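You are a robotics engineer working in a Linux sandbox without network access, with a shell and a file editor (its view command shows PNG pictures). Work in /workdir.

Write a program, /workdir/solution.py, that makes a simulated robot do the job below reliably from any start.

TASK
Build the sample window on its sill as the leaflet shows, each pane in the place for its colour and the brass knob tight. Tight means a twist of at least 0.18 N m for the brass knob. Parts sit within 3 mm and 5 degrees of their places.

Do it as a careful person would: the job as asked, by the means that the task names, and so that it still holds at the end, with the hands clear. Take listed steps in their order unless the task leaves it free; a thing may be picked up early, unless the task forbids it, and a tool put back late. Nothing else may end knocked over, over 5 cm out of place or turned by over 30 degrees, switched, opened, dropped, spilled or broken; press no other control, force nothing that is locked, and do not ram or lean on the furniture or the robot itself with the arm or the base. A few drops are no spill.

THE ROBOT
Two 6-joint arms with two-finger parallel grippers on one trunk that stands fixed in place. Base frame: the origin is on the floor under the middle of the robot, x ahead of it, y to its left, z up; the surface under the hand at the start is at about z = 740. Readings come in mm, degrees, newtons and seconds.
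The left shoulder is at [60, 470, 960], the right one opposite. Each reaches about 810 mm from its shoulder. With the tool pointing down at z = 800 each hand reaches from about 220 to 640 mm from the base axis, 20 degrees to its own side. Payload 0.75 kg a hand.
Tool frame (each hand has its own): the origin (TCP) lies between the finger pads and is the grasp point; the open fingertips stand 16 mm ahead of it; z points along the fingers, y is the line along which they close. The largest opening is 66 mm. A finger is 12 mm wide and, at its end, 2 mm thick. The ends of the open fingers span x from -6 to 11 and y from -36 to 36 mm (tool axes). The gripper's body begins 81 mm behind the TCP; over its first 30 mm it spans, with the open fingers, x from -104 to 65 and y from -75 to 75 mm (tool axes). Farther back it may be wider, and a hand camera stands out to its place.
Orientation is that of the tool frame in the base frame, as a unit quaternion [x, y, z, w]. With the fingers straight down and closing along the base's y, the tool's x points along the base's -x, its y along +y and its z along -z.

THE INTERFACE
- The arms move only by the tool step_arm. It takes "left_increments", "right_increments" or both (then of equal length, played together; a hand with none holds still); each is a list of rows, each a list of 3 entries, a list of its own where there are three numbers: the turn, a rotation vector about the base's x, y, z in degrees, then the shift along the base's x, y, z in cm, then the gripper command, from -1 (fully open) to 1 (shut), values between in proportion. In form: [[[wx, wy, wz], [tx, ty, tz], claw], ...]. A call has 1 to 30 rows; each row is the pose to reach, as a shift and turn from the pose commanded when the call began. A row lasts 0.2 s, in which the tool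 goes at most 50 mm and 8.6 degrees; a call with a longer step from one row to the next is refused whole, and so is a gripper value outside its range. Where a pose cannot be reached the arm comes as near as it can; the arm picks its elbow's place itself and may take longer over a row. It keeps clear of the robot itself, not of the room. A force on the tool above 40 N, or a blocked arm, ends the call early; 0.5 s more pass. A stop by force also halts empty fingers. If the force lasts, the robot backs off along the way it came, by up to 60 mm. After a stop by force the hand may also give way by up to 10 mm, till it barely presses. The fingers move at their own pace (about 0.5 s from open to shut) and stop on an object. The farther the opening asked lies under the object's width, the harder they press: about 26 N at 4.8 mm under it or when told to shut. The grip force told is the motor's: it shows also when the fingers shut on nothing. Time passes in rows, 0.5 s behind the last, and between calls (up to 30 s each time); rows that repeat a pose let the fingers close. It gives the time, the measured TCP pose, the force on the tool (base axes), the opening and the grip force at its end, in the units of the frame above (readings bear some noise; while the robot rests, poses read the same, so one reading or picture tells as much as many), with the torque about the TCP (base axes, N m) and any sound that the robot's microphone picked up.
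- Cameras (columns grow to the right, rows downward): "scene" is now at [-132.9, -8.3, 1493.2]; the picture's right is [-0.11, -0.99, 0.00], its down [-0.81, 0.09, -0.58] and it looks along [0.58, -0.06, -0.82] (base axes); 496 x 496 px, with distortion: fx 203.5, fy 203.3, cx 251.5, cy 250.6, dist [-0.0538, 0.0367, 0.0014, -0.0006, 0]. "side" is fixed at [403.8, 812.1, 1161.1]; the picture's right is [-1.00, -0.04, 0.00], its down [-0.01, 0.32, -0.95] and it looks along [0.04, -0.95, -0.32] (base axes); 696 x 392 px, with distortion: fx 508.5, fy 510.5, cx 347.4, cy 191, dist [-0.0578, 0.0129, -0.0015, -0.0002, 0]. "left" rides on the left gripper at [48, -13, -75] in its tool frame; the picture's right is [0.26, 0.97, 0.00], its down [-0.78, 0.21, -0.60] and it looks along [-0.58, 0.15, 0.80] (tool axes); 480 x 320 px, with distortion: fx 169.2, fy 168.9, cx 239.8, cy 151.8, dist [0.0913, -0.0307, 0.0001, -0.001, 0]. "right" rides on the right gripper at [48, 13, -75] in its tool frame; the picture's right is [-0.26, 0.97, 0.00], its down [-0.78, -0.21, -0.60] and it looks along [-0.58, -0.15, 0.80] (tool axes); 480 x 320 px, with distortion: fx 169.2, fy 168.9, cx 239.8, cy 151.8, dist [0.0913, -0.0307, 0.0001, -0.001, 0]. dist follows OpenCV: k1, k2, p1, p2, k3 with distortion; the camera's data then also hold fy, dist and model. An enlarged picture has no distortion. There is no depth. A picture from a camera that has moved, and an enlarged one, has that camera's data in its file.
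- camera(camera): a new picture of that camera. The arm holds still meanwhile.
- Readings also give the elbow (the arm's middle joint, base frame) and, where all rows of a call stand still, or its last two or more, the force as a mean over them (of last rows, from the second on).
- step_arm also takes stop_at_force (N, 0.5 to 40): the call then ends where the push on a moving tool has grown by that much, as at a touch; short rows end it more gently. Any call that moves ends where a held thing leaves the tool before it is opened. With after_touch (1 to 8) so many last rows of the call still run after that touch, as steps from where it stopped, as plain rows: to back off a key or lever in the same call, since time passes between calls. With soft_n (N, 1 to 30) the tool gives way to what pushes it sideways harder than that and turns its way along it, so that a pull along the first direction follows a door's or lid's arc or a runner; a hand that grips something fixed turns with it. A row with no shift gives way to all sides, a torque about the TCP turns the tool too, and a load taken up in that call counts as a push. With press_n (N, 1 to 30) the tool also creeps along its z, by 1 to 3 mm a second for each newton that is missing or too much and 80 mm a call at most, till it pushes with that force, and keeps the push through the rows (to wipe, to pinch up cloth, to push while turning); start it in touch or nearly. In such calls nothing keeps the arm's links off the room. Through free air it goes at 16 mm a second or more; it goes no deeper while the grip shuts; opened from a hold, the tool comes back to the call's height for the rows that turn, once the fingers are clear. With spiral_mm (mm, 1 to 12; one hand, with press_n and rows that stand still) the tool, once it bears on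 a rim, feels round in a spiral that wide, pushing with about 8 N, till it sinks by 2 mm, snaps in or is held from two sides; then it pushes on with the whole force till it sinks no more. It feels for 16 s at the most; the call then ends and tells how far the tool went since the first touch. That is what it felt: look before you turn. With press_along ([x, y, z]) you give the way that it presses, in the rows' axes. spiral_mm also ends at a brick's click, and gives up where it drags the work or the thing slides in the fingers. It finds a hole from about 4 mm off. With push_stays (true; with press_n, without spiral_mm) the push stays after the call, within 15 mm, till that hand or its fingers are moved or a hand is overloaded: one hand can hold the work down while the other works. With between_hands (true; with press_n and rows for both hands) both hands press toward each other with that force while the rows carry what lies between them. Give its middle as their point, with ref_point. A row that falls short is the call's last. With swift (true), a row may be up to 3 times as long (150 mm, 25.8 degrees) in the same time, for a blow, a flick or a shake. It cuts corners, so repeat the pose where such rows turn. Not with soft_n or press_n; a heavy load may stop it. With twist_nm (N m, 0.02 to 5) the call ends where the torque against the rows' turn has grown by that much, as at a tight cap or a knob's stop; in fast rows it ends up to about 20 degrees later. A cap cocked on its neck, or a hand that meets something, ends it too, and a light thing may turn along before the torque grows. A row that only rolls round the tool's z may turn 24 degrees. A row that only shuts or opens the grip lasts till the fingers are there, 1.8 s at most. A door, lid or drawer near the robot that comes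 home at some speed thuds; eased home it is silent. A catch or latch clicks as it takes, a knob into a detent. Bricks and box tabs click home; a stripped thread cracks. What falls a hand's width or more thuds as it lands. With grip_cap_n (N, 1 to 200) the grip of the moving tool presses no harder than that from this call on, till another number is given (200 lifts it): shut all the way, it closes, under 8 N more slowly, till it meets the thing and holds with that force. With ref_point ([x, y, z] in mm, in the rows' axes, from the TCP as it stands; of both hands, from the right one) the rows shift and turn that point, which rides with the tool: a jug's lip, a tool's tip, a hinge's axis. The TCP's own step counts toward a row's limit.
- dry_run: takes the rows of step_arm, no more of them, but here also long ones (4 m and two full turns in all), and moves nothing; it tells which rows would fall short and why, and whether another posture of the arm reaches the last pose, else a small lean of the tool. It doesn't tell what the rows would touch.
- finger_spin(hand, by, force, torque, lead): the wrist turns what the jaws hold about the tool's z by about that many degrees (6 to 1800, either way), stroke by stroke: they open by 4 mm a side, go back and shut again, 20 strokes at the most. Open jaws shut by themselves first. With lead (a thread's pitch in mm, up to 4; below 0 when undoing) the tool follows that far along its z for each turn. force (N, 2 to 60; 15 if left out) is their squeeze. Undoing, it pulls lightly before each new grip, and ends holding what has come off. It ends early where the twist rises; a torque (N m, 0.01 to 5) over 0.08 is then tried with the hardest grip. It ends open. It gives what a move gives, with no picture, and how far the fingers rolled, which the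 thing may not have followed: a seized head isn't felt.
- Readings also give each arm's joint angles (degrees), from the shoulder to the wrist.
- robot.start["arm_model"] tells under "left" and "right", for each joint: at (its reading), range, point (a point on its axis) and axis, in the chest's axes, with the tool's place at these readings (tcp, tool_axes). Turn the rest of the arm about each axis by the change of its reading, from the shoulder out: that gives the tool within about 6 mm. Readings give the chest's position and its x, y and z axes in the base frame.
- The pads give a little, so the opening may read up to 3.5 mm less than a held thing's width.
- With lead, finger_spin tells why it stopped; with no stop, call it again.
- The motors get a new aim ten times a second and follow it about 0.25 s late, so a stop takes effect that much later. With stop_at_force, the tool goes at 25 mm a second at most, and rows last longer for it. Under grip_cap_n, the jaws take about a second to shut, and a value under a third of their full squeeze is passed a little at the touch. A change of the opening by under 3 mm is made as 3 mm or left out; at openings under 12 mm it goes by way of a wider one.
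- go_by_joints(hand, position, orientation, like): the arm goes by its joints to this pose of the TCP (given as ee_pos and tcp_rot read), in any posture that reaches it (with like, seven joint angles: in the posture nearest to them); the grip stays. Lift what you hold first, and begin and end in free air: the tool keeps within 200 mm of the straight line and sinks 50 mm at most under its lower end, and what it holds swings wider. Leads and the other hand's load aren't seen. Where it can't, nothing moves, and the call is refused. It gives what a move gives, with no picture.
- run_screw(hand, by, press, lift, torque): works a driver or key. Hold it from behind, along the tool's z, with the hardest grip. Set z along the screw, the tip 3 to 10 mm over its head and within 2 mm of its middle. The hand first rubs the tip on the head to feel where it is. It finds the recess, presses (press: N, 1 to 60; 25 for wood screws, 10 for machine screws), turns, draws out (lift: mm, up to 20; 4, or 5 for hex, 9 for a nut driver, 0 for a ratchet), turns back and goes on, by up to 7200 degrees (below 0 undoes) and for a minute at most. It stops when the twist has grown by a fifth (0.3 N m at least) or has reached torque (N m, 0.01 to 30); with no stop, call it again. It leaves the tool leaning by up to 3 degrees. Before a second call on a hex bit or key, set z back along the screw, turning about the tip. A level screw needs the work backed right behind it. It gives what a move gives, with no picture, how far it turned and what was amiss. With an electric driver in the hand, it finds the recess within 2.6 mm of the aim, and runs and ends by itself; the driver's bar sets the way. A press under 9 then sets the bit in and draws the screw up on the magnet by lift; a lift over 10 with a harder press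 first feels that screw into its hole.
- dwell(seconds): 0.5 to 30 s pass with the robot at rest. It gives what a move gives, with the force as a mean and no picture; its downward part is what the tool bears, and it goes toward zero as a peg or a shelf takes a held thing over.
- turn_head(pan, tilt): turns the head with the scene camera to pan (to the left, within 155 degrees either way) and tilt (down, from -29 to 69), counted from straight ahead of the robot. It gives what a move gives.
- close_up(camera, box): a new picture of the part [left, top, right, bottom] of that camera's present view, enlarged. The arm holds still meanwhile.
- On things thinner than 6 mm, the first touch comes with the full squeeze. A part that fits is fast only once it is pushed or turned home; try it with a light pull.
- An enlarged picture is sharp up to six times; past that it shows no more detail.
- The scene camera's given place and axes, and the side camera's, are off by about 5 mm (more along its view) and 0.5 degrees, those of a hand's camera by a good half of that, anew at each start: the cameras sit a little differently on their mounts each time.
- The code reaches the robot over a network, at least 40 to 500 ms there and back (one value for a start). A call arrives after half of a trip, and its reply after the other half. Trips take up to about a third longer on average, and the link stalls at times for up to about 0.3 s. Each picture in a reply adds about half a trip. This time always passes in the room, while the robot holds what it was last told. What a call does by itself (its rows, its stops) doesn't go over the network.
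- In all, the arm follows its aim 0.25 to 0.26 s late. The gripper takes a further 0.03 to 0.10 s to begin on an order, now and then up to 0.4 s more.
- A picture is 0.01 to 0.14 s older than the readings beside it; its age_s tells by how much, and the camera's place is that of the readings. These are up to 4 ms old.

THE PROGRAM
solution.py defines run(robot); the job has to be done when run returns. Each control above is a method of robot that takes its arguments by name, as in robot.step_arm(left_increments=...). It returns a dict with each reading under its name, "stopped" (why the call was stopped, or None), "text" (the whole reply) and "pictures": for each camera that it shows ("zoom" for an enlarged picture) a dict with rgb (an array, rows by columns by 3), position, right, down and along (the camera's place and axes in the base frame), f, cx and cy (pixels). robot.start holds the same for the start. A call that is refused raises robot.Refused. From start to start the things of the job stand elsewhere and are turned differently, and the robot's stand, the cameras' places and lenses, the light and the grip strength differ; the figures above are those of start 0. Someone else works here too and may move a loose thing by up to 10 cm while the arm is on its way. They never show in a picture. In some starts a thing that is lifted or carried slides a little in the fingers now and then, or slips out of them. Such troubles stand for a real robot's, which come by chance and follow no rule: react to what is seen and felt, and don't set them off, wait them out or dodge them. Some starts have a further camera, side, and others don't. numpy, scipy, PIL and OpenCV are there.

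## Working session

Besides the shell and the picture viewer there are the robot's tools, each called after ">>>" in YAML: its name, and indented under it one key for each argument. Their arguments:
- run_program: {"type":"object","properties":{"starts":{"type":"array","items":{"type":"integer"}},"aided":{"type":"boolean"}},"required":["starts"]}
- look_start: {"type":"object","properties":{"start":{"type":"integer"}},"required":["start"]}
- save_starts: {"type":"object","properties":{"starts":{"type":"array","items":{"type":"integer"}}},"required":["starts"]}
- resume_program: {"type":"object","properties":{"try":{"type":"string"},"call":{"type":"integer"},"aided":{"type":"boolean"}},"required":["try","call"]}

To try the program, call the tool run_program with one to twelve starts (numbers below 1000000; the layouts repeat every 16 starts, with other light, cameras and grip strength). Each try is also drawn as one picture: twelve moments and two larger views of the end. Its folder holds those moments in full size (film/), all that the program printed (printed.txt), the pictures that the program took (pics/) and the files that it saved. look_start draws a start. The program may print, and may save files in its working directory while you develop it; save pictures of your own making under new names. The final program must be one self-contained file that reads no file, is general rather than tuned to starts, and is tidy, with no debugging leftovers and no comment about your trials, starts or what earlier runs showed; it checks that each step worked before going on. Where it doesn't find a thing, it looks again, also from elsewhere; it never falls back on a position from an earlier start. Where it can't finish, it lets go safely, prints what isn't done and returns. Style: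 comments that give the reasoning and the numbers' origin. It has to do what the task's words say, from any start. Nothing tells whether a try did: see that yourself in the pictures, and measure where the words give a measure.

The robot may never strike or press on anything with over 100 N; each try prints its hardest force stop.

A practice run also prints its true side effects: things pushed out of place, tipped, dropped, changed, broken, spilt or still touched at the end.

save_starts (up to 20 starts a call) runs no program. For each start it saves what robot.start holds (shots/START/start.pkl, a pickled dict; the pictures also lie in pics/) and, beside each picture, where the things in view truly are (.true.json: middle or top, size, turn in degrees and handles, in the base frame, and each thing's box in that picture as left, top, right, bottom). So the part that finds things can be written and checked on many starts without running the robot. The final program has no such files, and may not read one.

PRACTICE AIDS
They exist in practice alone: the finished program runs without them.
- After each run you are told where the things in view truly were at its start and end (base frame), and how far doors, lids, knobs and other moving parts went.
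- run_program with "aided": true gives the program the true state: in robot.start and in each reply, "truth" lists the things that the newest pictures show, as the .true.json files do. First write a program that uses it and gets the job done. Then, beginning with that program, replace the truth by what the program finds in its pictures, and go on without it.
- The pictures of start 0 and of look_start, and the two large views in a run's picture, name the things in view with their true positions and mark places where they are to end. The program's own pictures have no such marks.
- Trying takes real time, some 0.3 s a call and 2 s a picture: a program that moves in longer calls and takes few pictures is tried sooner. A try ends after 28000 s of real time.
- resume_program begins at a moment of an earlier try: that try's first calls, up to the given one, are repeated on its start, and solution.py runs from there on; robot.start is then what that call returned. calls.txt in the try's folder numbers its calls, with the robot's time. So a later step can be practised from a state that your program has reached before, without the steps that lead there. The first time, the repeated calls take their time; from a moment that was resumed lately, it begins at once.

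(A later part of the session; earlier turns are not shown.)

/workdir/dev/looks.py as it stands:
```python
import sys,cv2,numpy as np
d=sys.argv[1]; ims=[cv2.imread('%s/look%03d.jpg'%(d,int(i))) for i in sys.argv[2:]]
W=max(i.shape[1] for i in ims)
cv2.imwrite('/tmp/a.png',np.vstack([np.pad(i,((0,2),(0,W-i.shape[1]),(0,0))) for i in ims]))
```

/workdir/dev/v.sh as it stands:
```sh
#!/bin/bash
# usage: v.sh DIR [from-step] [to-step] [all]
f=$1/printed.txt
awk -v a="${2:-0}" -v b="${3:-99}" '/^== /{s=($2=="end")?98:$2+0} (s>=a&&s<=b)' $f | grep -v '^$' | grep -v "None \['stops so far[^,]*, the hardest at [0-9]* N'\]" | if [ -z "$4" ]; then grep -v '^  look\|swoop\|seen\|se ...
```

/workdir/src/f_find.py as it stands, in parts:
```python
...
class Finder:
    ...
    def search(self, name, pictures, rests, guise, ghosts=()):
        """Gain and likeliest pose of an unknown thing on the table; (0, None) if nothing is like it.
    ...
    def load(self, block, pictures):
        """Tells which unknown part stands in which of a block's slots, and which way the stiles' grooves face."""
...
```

View /tmp/a.png

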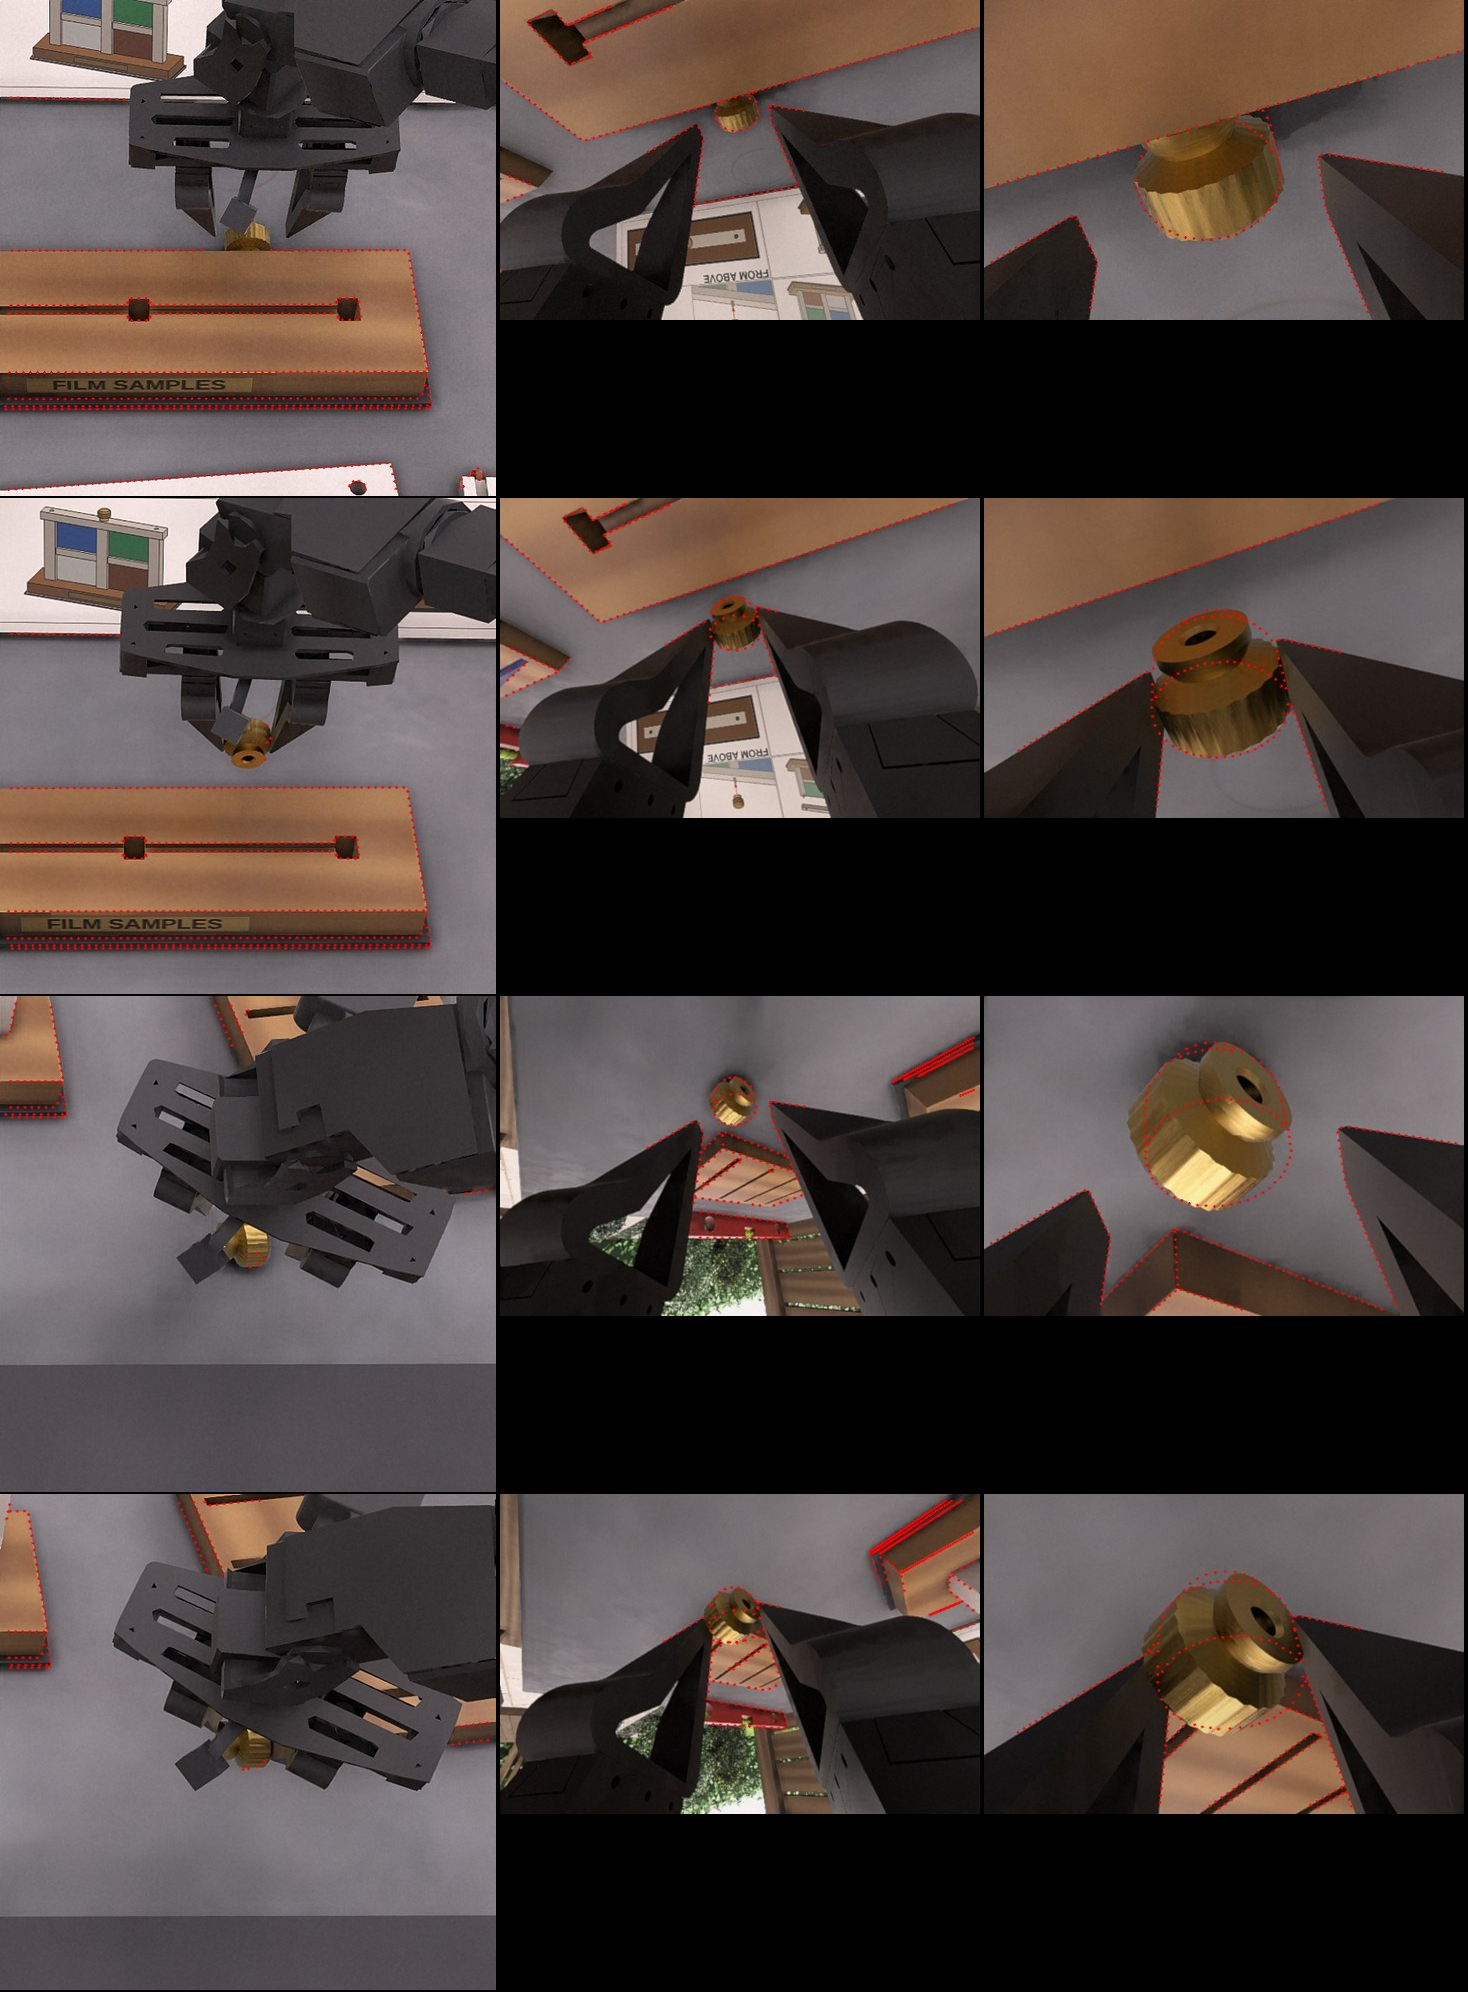

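```bash
cd /workdir; python3 dev/looks.py runs/029_start58 24 26; python3 - <<'P'
import cv2
a=cv2.imread('/tmp/a.png'); cv2.imwrite('/tmp/a.png',a[:, 500:][list(range(0,320))+list(range(498,818))])
P
grep -l "slipped\|left the tool" runs/*/printed.txt; grep -h -B3 "left the tool" runs/02[5-9]*/printed.txt | cut -c1-150
```

```text
runs/027_start37/printed.txt
runs/027_start39/printed.txt
runs/027_start42/printed.txt
runs/027_start43/printed.txt
runs/029_start44/printed.txt
runs/029_start58/printed.txt
   #948 step_arm stopped in row 9 (right hand): the torque grew by the amount asked; the commanded pose is now the measured one ['stopped in row 9 (ri
   stroke 23 turned 6.25 height -0.6 stops 2 slips 0 28.4
  look 235 (#952) 0.3s s r far stile 43 0.92, first bar 59 0.89, knob 106 0.57, mullion 46 0.88, near stile 63 0.88, post block 45 0.95, rail 410 0.89
   #958 step_arm stopped in row 17 (right hand): the held thing left the tool; the commanded pose is now the measured one ['stopped in row 17 (right h
   stroke 129 turned 6.61 height -0.7 stops 3 slips 1 22.0
  look 236 (#962) 0.3s s r far stile 43 0.94, first bar 61 0.85, knob 95 0.59, mullion 46 0.89, near stile 63 0.87, post block 41 0.95, rail 345 0.86,
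   #968 step_arm stopped in row 6 (right hand): the held thing left the tool; the commanded pose is now the measured one ['stopped in row 6 (right han
--
   search knob 5.2 0.23
  look 47 (#104) 0.2s s l l knob 101 0.49, left 114 0.92, near stile 8 0.95, pane block 3 0.29, post block 45 0.89, sill 431 0.70
   width 26.9 32.8 off [ 0.27  1.23  0.79 -0.15 -0.05  0.32]
   #108 step_arm stopped in row 9 (left hand): the held thing left the tool; the commanded pose is now the measured one ['stopped in row 9 (left hand)
--
  look 222 (#891) 0.2s s r far stile 54 0.80, first bar 68 0.90, knob 92 0.44, mullion 37 0.92, near stile 100 0.88, post block 22 0.92, rail 372 0.84
   stroke 150 turned 6.68 height -0.3 stops 0 slips 0 21.4
  look 223 (#899) 0.2s s r far stile 54 0.77, first bar 71 0.87, knob 86 0.45, mullion 37 0.92, near stile 100 0.85, post block 22 0.89, rail 374 0.85
   #905 step_arm stopped in row 24 (right hand): the held thing left the tool; the commanded pose is now the measured one ['stopped in row 24 (right h
--
strokes R w27 at(0,16) tilt 45 az 0 camdn 150.0
  look 229 (#927) 0.5s s r r far stile 60 0.92, first bar 130 0.85, frosted 2 0.86, knob 114 0.57, mullion 56 0.88, near stile 162 0.79, post block 40
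  look 230 (#931) 0.2s s r far stile 54 0.84, first bar 82 0.86, knob 95 0.49, mullion 40 0.90, near stile 116 0.86, post block 25 0.93, rail 537 0.86
   #935 step_arm stopped in row 30 (right hand): the held thing left the tool; the commanded pose is now the measured one ['stopped in row 30 (right h
--
strokes R w27 at(0,16) tilt 45 az 0 camdn 150.0
  look 236 (#959) 0.2s s r r far stile 60 0.05, first bar 121 0.21, frosted 2 0.49, knob 100 0.06, mullion 63 0.04, near stile 157 0.20, post block 36
  look 237 (#962) 0.2s s r far stile 54 0.03, first bar 76 0.15, knob 100 0.11, mullion 41 0.02, near stile 116 0.17, post block 17 0.54, rail 490 0.1
   #966 step_arm stopped in row 4 (right hand): the held thing left the tool; the commanded pose is now the measured one ['stopped in row 4 (right han
--
  look 249 (#1107) 0.4s s l far stile 19 0.47, first bar 56 0.05, knob 87 0.39, left 72 0.85, mullion 35 0.48, near stile 27 0.61, rail 163 0.57, seco
   stroke 143 turned 1.46 height -1.3 stops 2 slips 2 24.0
  look 250 (#1117) 0.4s s l far stile 19 0.53, first bar 56 0.31, knob 87 0.35, left 71 0.75, mullion 37 0.27, near stile 27 0.26, rail 220 0.25, seco
   #1120 step_arm stopped in row 25 (left hand): the held thing left the tool; the commanded pose is now the measured one ['stopped in row 25 (left ha
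--
  look 203 (#708) 0.3s s r r blue 152 0.70, far stile 61 0.89, green 6 0.76, pane block 604 0.68, rail 32 0.68, right 100 0.86, sill 141 0.88
  look 204 (#708) 0.3s s r r blue 157 0.80, far stile 62 0.89, green 6 0.76, pane block 609 0.69, rail 31 0.65, right 100 0.86, sill 142 0.88
   width 4.2 21.7 off [ 0.45 -0.45  0.78 -0.24  0.02  0.07]
   #711 step_arm stopped in row 13 (right hand): the held thing left the tool; the commanded pose is now the measured one ['stopped in row 13 (right h
--
   width 27.0 26.2 off [ 0.24 -0.62 -0.22 -0.09  0.03 -0.14]
  look 25 (#63) 0.2s s r r knob 106 0.56, right 196 0.70, sill 437 0.71
  look 26 (#63) 0.2s s r r knob 113 0.60, right 203 0.71, sill 437 0.71
   #64 step_arm stopped in row 13 (right hand): the held thing left the tool; the commanded pose is now the measured one ['stopped in row 13 (right ha
```

View /tmp/a.png

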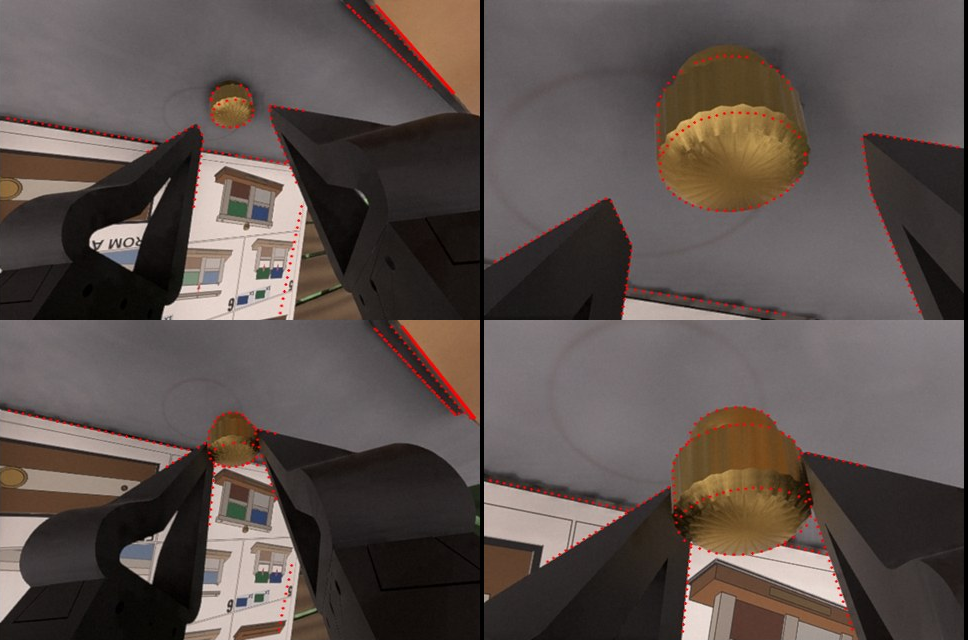

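```bash
cd /workdir; grep -n "lock\|look" runs/029_start48/printed.txt | sed -n '10,60p' | python3 -c "
import sys,re
for l in sys.stdin:
    if 'lock ' in l and 'look' not in l: print(l.strip()); continue
    m=re.search(r'look (\d+) \(#(\d+)',l); print(m.group(1),m.group(2),re.findall(r'(?:right|left|sill) \d+ [\d.]+',l))
"; python3 dev/looks.py runs/029_start48 15 21 23; python3 - <<'P'
import pickle,numpy as np
np.set_printoptions(precision=2,suppress=True,linewidth=200)
import glob
for d in sorted(glob.glob('/workdir/runs/029*')):
    f=sorted(glob.glob(d+'/state_*.pkl'))[-1]
    s=pickle.load(open(f,'rb')); e=s['world']['errors']; k=np.r_[1,1,1,57.3,57.3,57.3]
    print(d[-2:],f[-6:-4],'L',e['left','tool']*k,'R',e['right','tool']*k, 'Rm',e['right','mount']*k)
P
```

```text
5 10 ['sill 290 0.72']
6 10 ['sill 290 0.72']
7 10 ['sill 290 0.72']
8 10 ['sill 290 0.72']
9 27 ['left 37 0.92', 'sill 22 0.82']
10 27 ['left 86 0.91', 'sill 124 0.70']
11 27 ['left 88 0.90', 'sill 193 0.69']
12 27 ['left 43 0.91', 'sill 475 0.58']
13 27 ['left 85 0.93', 'sill 270 0.85']
14 27 ['left 90 0.93', 'sill 325 0.83']
39:   lock left [0.74 0.7  0.74 0.66 0.82 0.82]
15 46 ['right 37 0.55', 'sill 24 0.91']
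16 46 ['right 92 0.42', 'sill 108 0.77']
17 46 ['right 93 0.20', 'sill 199 0.58']
18 46 ['right 41 0.42', 'sill 366 0.53']
19 46 ['right 91 0.36', 'sill 284 0.88']
20 46 ['right 89 0.34', 'sill 328 0.73']
46:   lock right [0.85 0.77 0.73 0.69 0.8  0.71]
21 54 ['left 88 0.79', 'sill 224 0.61']
22 59 ['left 109 0.79', 'sill 246 0.61']
23 65 ['left 257 0.80', 'sill 326 0.74']
24 70 ['left 353 0.84', 'sill 859 0.74']
25 77 ['left 413 0.82', 'sill 919 0.76']
26 83 ['left 414 0.82', 'sill 923 0.77']
27 100 ['left 410 0.79', 'sill 905 0.76']
28 105 ['left 403 0.82', 'sill 895 0.77']
29 110 ['left 413 0.83', 'sill 905 0.77']
30 115 ['left 89 0.86', 'sill 832 0.79']
31 122 ['left 85 0.91', 'sill 93 0.78']
32 127 ['left 107 0.90', 'sill 93 0.81']
33 134 ['left 261 0.86', 'sill 43 0.90']
34 139 ['left 237 0.91', 'sill 1148 0.81']
35 146 ['left 270 0.85', 'sill 860 0.79']
36 152 ['left 271 0.85', 'sill 867 0.79']
37 159 ['left 257 0.87', 'sill 860 0.80']
38 164 ['left 255 0.85', 'sill 847 0.80']
39 169 ['left 246 0.86', 'sill 839 0.79']
40 174 ['left 102 0.88', 'sill 725 0.83']
41 179 ['left 88 0.76', 'sill 235 0.79']
42 184 ['left 111 0.78', 'sill 199 0.79']
43 192 ['left 770 0.79', 'sill 156 0.83']
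44 196 ['left 758 0.81', 'sill 214 0.80']
45 201 ['left 139 0.90', 'right 49 0.35', 'sill 394 0.69']
46 206 ['left 146 0.90', 'right 71 0.30', 'sill 380 0.71']
47 215 ['right 220 0.41', 'sill 549 0.73']
48 215 ['right 200 0.75', 'sill 549 0.73']
49 220 ['right 226 0.81', 'sill 1199 0.82']
50 227 ['right 270 0.78', 'sill 925 0.81']
51 233 ['right 268 0.81', 'sill 932 0.80']
52 248 ['right 241 0.82', 'sill 910 0.81']
53 253 ['right 233 0.80', 'sill 905 0.81']
44 17 L [ 3.65 -0.22 -1.36  0.01 -0.35  0.34] R [ 2.97  0.7  -0.57  0.05 -0.45  0.04] Rm [-0.67 -1.44  0.72  0.03  0.19  0.05]
45 16 L [ 3.15  0.21 -1.99 -0.04 -0.39  0.13] R [ 2.83  0.63 -1.44 -0.03 -0.35 -0.21] Rm [ 2.47 -0.77 -1.04  0.    0.09 -0.1 ]
46 17 L [ 3.52 -0.53 -2.61 -0.25 -0.39 -0.3 ] R [ 3.22 -0.24 -2.04 -0.11 -0.42 -0.09] Rm [-0.52  0.52  1.72  0.08  0.05  0.07]
47 00 L [ 3.   0.  -1.5  0.  -0.3  0. ] R [ 3.   0.  -1.5  0.  -0.3  0. ] Rm [0. 0. 0. 0. 0. 0.]
48 15 L [ 3.59 -0.47 -1.59  0.05 -0.36  0.09] R [ 6.41 -2.17 -3.29  0.21 -0.36  0.7 ] Rm [-4.13 -2.65 -0.74  0.12  0.41 -0.4 ]
49 00 L [ 3.   0.  -1.5  0.  -0.3  0. ] R [ 3.   0.  -1.5  0.  -0.3  0. ] Rm [0. 0. 0. 0. 0. 0.]
50 17 L [ 3.36 -0.74 -1.49 -0.28 -0.54  0.33] R [ 3.2  -0.27 -1.94 -0.13 -0.51  0.26] Rm [ 0.99  0.95 -0.73 -0.09  0.09  0.19]
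51 18 L [ 2.8  -0.23 -0.73 -0.1  -0.15  0.09] R [ 3.05  0.09 -1.04  0.21 -0.23 -0.08] Rm [ 2.53 -0.9   2.79 -0.26  0.04 -0.19]
56 16 L [ 3.5  -0.16 -0.58 -0.12 -0.33 -0.1 ] R [ 3.58  0.85 -0.65 -0.1  -0.33 -0.01] Rm [-1.63  0.12  2.26 -0.15  0.31  0.16]
57 18 L [ 3.07 -0.26 -1.42 -0.2  -0.45  0.02] R [ 2.81  0.01 -1.71 -0.19 -0.42 -0.1 ] Rm [-1.27  2.66  3.64 -0.1   0.11  0.13]
58 17 L [ 3.45 -0.13 -1.57 -0.3  -0.27  0.1 ] R [ 3.5   0.16 -1.66 -0.05 -0.27 -0.01] Rm [ 0.65 -0.8   0.96 -0.15  0.11  0.1 ]
59 15 L [ 2.33  0.39 -1.13 -0.35 -0.34  0.28] R [ 4.19  1.72 -6.76 -0.84 -0.41 -0.47] Rm [ 3.35  1.66 -2.01 -0.1   0.45  0.13]
```

View /tmp/a.png

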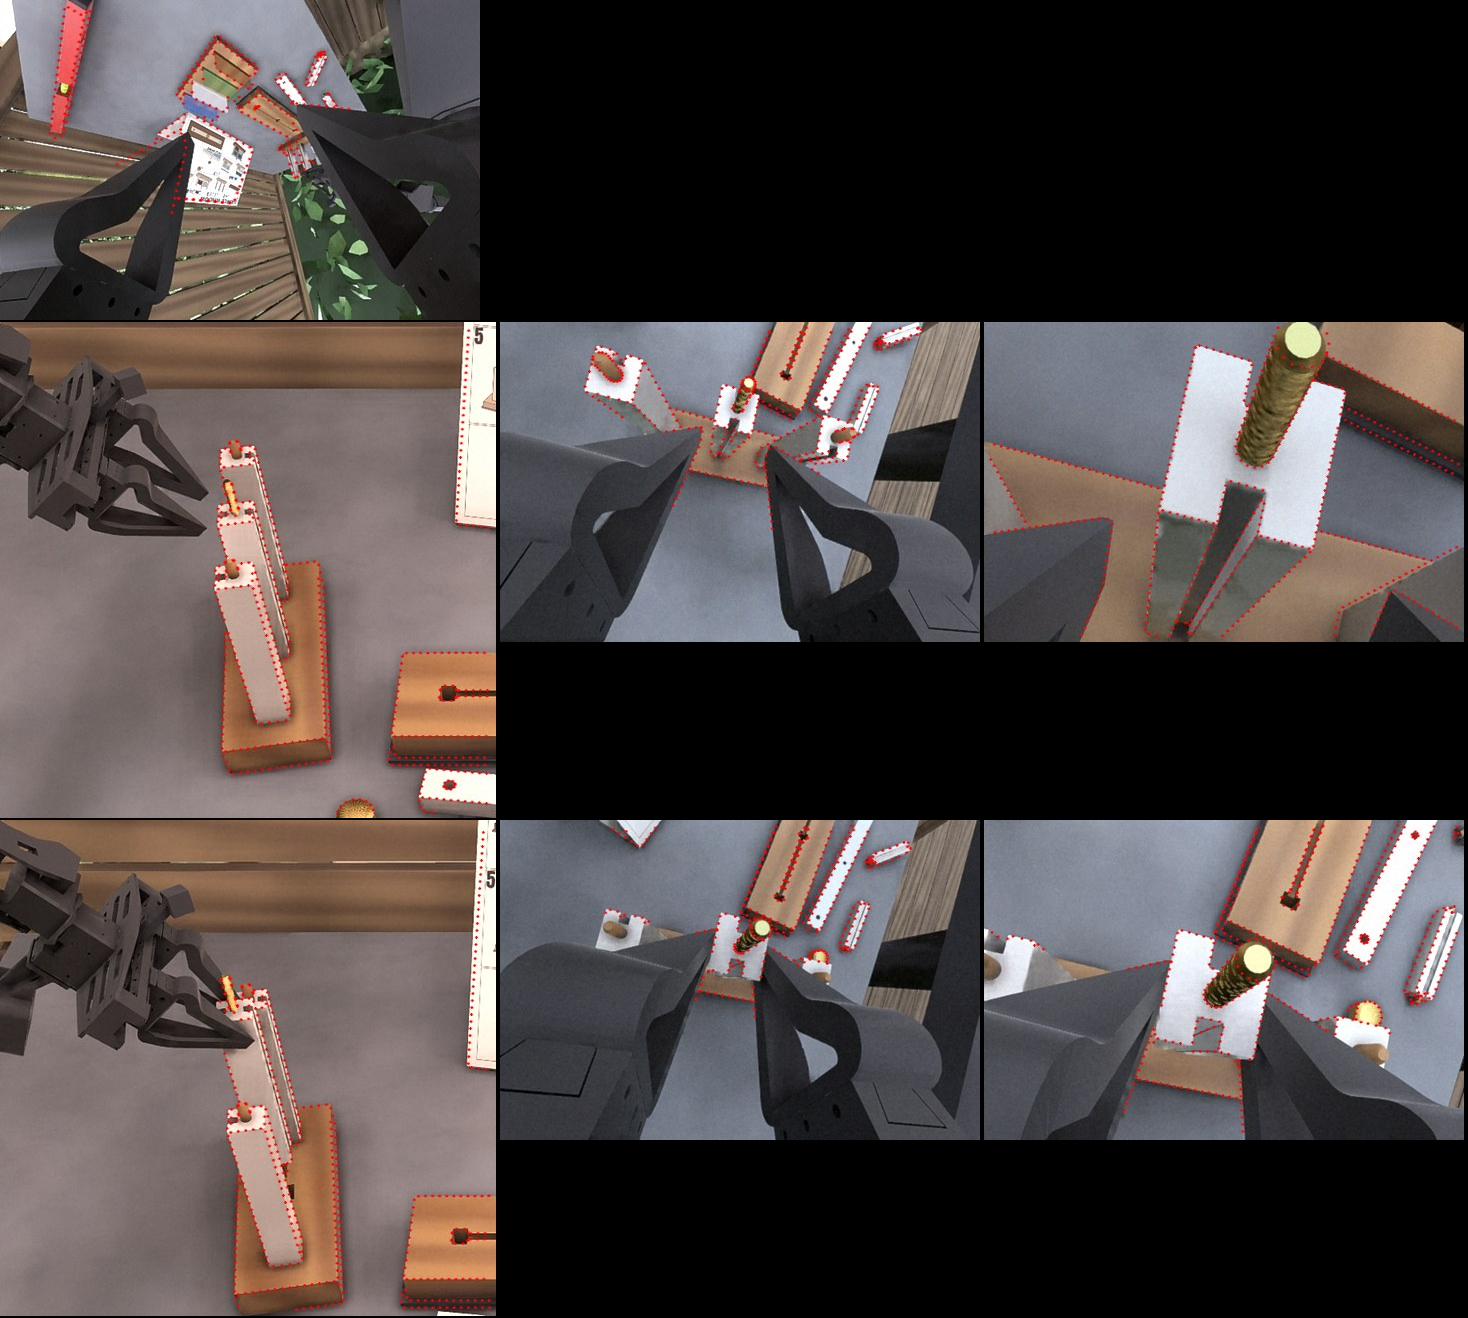

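```bash
cd /workdir; dev/v.sh runs/029_start56 16 16 all | grep -v "  look\|search" | cut -c1-190 | head -70; for s in 44 46 50 51 57 58; do echo == $s;  dev/v.sh runs/029_start$s 16 16 all | grep -v "  look\|search" | grep -B3 -A1 "let go" | cut -c1-170; done
```

```text
== 16 (call 781, 1361 s)
rail R w28 at(20,4) tilt 40 az 86 camup seat cost 4.0
   width 27.0 32.6 off [-0.39 -0.68  0.83  0.01  0.05 -0.01]
      seen 0.75 [ -0.39 -24.09  36.73  -0.4  -23.14  37.15  -0.4  -22.19  37.57] tilt [-0.18 -0.2   0.44] hand [ 0.08 -0.04  0.16 -0.24 -0.19 -0.17] [1.3, 1.4, -0.3]
   q [ 24.86  52.14  31.63  40.29  78.   110.18] fall 0
     swoop [-1.05  0.09  4.12 -1.06 -0.58  4.94 -1.06 -1.26  5.76]
      seen 0.74 [-0.49  0.79  5.51 -0.5  -0.11  6.08 -0.5  -1.01  6.65] tilt [-0.18 -0.26 -0.42] hand [ 0.08 -0.09  0.49 -0.26 -0.24 -0.25] [32.1, 15.3, 2.4]
     swoop [ 0.53  0.61  5.88  0.53  0.3   5.55  0.53 -0.01  5.22]
      seen 0.74 [0.73 0.71 6.6  0.73 0.38 6.17 0.72 0.05 5.75] tilt [ 0.29  0.2  -0.15] hand [ 0.05 -0.11  0.63 -0.23 -0.26 -0.2 ] [32.3, 15.2, 2.7]
     swoop [0.46 0.45 0.06 0.46 0.39 0.3  0.46 0.33 0.55]
      seen 0.74 [ 1.16 -0.74 -5.08  1.16 -0.51 -4.59  1.16 -0.27 -4.1 ] tilt [-0.09 -0.23  0.11] hand [ 0.1  -0.06  0.32 -0.23 -0.14 -0.2 ] [32.5, 15.4, 2.3]
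      seen 0.75 [ -0.6    1.01 -13.36  -0.6    0.18 -12.46  -0.61  -0.65 -11.56] tilt [ 0.08 -0.42 -0.38] hand [ 0.05 -0.06  0.29 -0.2  -0.11 -0.16] [-1.7, -0.1, -1.4]
      seen 0.74 [ -0.73   3.   -17.7   -0.85   1.76 -22.94  -0.96   0.53 -28.17] tilt [ 0.14  2.42 -0.58] hand [ 0.83 -0.1   0.53 -0.27 -2.23 -0.22] [1.3, 0.4, 2.1]
   let go at [12.3   7.06  1.83]
   left [ 0.02  1.61  7.88 -0.14  3.14 -0.65]
SETBACK the rail has not gone home
rail R w28 at(40,4) tilt 43 az 90 camdn seat cost 6.5
   width 27.0 33.4 off [-0.1  -0.43  0.24 -0.1  -0.07  0.11]
      seen 0.76 [ -0.07 -19.18  33.47  -0.07 -19.63  33.79  -0.07 -20.07  34.11] tilt [-0.19 -0.15 -0.21] hand [-0.05 -0.    0.11  0.02 -0.   -0.06] [22.7, 9.3, 4.7]
   q [ 23.52  49.26  34.89  40.41  78.25 -70.51] fall 0
     swoop [-0.48 -0.09  4.34 -0.48 -0.31  4.05 -0.48 -0.52  3.76]
      seen 0.76 [ 0.85  0.27  5.22  0.85 -0.07  4.94  0.84 -0.41  4.66] tilt [-0.57  0.13 -0.16] hand [-0.52 -0.    0.55  0.11  0.   -0.12] [33.0, 14.0, 2.6]
     swoop [-0.88 -0.37  4.55 -0.88 -0.47  5.08 -0.88 -0.58  5.61]
      seen 0.76 [-0.45 -0.46  5.14 -0.45 -0.64  5.68 -0.46 -0.83  6.21] tilt [ 0.05 -0.25 -0.09] hand [-0.7  -0.01  0.72  0.12 -0.01 -0.15] [30.8, 14.0, 3.7]
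     swoop [-0.93  0.25  4.23 -0.93  0.51  3.76 -0.93  0.78  3.29]
     swoop [-0.53  1.73 -1.18 -0.53  1.28 -1.02 -0.53  0.82 -0.87]
     swoop [1.16 2.45 0.72 1.16 2.47 1.02 1.16 2.49 1.32]
     swoop [-2.47 -0.25  3.38 -2.47 -0.65  3.21 -2.47 -1.04  3.04]
     swoop [ 0.35 -0.55  1.97  0.35 -0.37  2.    0.35 -0.18  2.03]
      seen 0.76 [  0.     0.48 -12.79  -0.    -0.05 -12.49  -0.    -0.59 -12.19] tilt [-0.62 -0.14 -0.25] hand [-0.72  0.01  0.74  0.12 -0.13 -0.23] [5.8, 1.9, 5.5]
      seen 0.76 [ -1.39   1.21  -9.75  -1.39   0.76 -10.04  -1.39   0.31 -10.33] tilt [-0.42  0.14 -0.21] hand [-0.12  0.03  0.35  0.26 -0.1  -0.38] [-14.5, -5.9, -5.1]
      seen 0.76 [ -3.2    3.19 -15.11  -3.38   1.75 -21.67  -3.56   0.31 -28.22] tilt [ 0.23  3.03 -0.67] hand [-0.47 -0.06  0.33  0.05  2.18 -0.45] [18.0, 5.7, 5.4]
   let go at [14.89  8.33  1.78]
   left [-0.07  0.98  8.06  0.03  3.07 -0.55]
SETBACK the rail has not gone home
rail R w28 at(40,4) tilt 53 az 90 camup seat cost 9.8
   width 27.0 33.5 off [-1.94 -1.82 -0.08  0.13 -0.11 -0.15]
      seen 0.73 [ -1.   -21.13  44.3   -1.   -21.4   44.61  -1.   -21.67  44.92] tilt [ 0.53 -0.14 -0.13] hand [-0.18 -0.03 -0.13  0.24  0.03  0.22] [-15.9, -5.9, -6.5]
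   q [20.44 45.17 49.93 53.45 69.94 97.09] fall 0
     swoop [ 0.   -0.05  4.54  0.   -0.01  4.66  0.    0.03  4.78]
      seen 0.71 [1.1  0.37 3.33 1.1  0.22 3.35 1.1  0.06 3.37] tilt [-0.28 -0.01 -0.07] hand [ 0.12 -0.01  0.07  0.12 -0.07  0.06] [5.4, 1.1, 4.5]
     swoop [0.18 0.49 5.29 0.18 0.29 5.29 0.18 0.09 5.3 ]
      seen 0.72 [0.71 0.73 4.01 0.71 0.44 4.06 0.71 0.15 4.11] tilt [-0.02 -0.02 -0.13] hand [ 0.15 -0.02  0.12  0.08 -0.09  0.04] [5.3, 1.1, 4.5]
     swoop [-1.02  0.14 -0.08 -1.02  0.09 -0.09 -1.02  0.04 -0.11]
     swoop [-2.41 -0.85 -0.31 -2.41 -0.82  0.01 -2.41 -0.79  0.33]
     swoop [ 1.02 -0.31  2.15  1.02 -0.44  2.63  1.02 -0.57  3.1 ]
     swoop [-0.68 -0.64  2.01 -0.68 -0.84  1.81 -0.68 -1.04  1.61]
     swoop [ 1.   -1.71  0.33  1.   -1.68  0.19  1.   -1.66  0.04]
     swoop [ 0.42 -0.63 -0.71  0.42 -0.74 -0.46  0.42 -0.85 -0.21]
== 44
      seen 0.77 [-0.69  0.45 -7.17 -0.69  0.58 -7.64 -0.69  0.71 -8.12] tilt [-0.34  0.22  0.06] hand [ 0.08  0.1  -0.86  0.31  3.49 -0.19] [9.3, -3.9, 4.8]
      seen 0.75 [  0.19   0.28 -13.11   0.19  -0.46 -12.92   0.19  -1.2  -12.72] tilt [-0.23 -0.09 -0.34] hand [ 0.05  0.1  -0.89  0.32  3.51 -0.17] [4.4, -2.1, -1.5]
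      seen 0.81 [  1.03   0.73 -29.6    1.03   0.6  -29.37   1.03   0.48 -29.13] tilt [-0.21 -0.11 -0.06] hand [ 0.    0.09 -0.91  0.37  4.04 -0.17] [9.9, -4.9, 0.9]
   let go at [0.4  0.63 0.87]
   left [ 0.67  0.43  0.1   0.04 -0.05 -0.05]
== 46
      seen 0.76 [ 0.49 -0.12 -4.41  0.49 -0.19 -4.31  0.49 -0.27 -4.22] tilt [ 0.08 -0.05  0.03] hand [-0.21  0.02  0.24 -0.37 -0.14  0.04] [2.1, -0.6, 4.9]
      seen 0.74 [ -0.14  -0.27 -13.67  -0.14  -0.22 -13.2   -0.14  -0.18 -12.73] tilt [-0.17 -0.22 -0.02] hand [-0.14  0.    0.18 -0.35 -0.1   0.02] [-0.4, 3.0, -3.5]
      seen 0.79 [  0.7    0.98 -30.04   0.7    0.55 -29.84   0.7    0.13 -29.64] tilt [-0.29 -0.09  0.2 ] hand [-0.35 -0.03  0.01 -0.45  0.03  0.03] [-0.4, -0.6, 0.0]
   let go at [-0.04  0.16  0.36]
   left [-0.2  -0.12  0.65  0.    0.03  0.03]
== 50
      seen 0.70 [-0.51 -0.75 -5.72 -0.51 -0.7  -5.85 -0.51 -0.65 -5.98] tilt [-0.37  0.06  0.02] hand [-0.23  0.1   0.65 -0.26 -0.39 -0.04] [5.3, -3.4, 5.9]
      seen 0.71 [  0.55   0.96 -13.51   0.55   0.8  -13.61   0.55   0.65 -13.72] tilt [ 0.47  0.05 -0.07] hand [-0.3   0.1   0.72 -0.34 -0.42 -0.09] [-3.9, 2.4, -4.9]
      seen 0.74 [  1.31   0.59 -30.06   1.31   1.01 -29.67   1.31   1.43 -29.27] tilt [ 0.41 -0.18  0.19] hand [-0.76  0.08  0.57 -0.33 -0.19 -0.05] [16.9, -13.2, 7.2]
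   let go at [-0.06  0.33  0.73]
   left [ 0.48  0.9   0.16 -0.12 -0.05  0.01]
== 51
      seen 0.70 [ 0.22 -0.87 -6.88  0.22 -0.3  -6.48  0.21  0.27 -6.09] tilt [-0.05 -0.18  0.26] hand [ 0.08  0.05 -0.35 -0.27  0.18 -0.08] [4.7, 2.7, 4.3]
      seen 0.71 [ -0.62   0.22 -11.04  -0.62   0.5  -10.74  -0.62   0.79 -10.44] tilt [ 0.18 -0.14  0.13] hand [-0.1   0.02 -0.15 -0.2   0.05 -0.03] [9.7, 5.1, 2.7]
      seen 0.74 [  0.16   0.9  -28.87   0.16   0.48 -28.66   0.16   0.06 -28.46] tilt [ 0.14 -0.1  -0.19] hand [ 0.25 -0.04 -0.36 -0.2   0.09 -0.18] [10.3, 6.4, 3.0]
   let go at [1.13 1.34 1.54]
   left [-0.1  -0.34  0.58 -0.06  0.11 -0.09]
== 57
      seen 0.76 [ 0.05 -0.11 -5.24  0.05 -0.27 -6.06  0.04 -0.44 -6.88] tilt [ 0.37  0.38 -0.08] hand [ 0.15  0.03  0.07 -0.12 -0.19 -0.09] [26.0, 15.4, 3.2]
      seen 0.75 [ -0.49   1.08 -17.1   -0.49   1.48 -16.94  -0.49   1.89 -16.78] tilt [-0.1  -0.07  0.19] hand [ 0.2   0.02 -0.11 -0.07 -0.2  -0.08] [18.5, 10.3, 3.1]
      seen 0.78 [ -0.82   0.27 -28.78  -0.82   0.99 -28.69  -0.82   1.72 -28.61] tilt [-0.05 -0.04  0.33] hand [-0.    0.03 -0.36 -0.17  0.15 -0.07] [-1.3, -0.2, -1.6]
   let go at [1.22 1.31 1.39]
   left [-0.13  0.52  0.29 -0.    0.04  0.04]
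== 58
      seen 0.77 [-0.44 -0.31 -4.7  -0.44 -0.12 -4.94 -0.44  0.07 -5.18] tilt [-0.04  0.11  0.09] hand [-0.25 -0.05  0.3  -0.22 -0.2  -0.11] [2.6, 1.2, 5.0]
      seen 0.81 [  0.45  -0.44 -15.34   0.45  -0.35 -14.81   0.44  -0.25 -14.29] tilt [-0.03 -0.24  0.04] hand [-0.3  -0.07  0.33 -0.17 -0.18 -0.07] [1.6, 1.6, -0.9]
      seen 0.81 [ -0.44   0.41 -28.11  -0.44   0.07 -28.36  -0.44  -0.26 -28.61] tilt [ 0.4   0.11 -0.15] hand [-0.38 -0.07  0.48  0.06 -0.02 -0.07] [-9.8, -10.5, -4.4]
   let go at [1.89 1.64 1.39]
   left [-0.12 -0.02  0.45  0.24  0.02  0.02]
```

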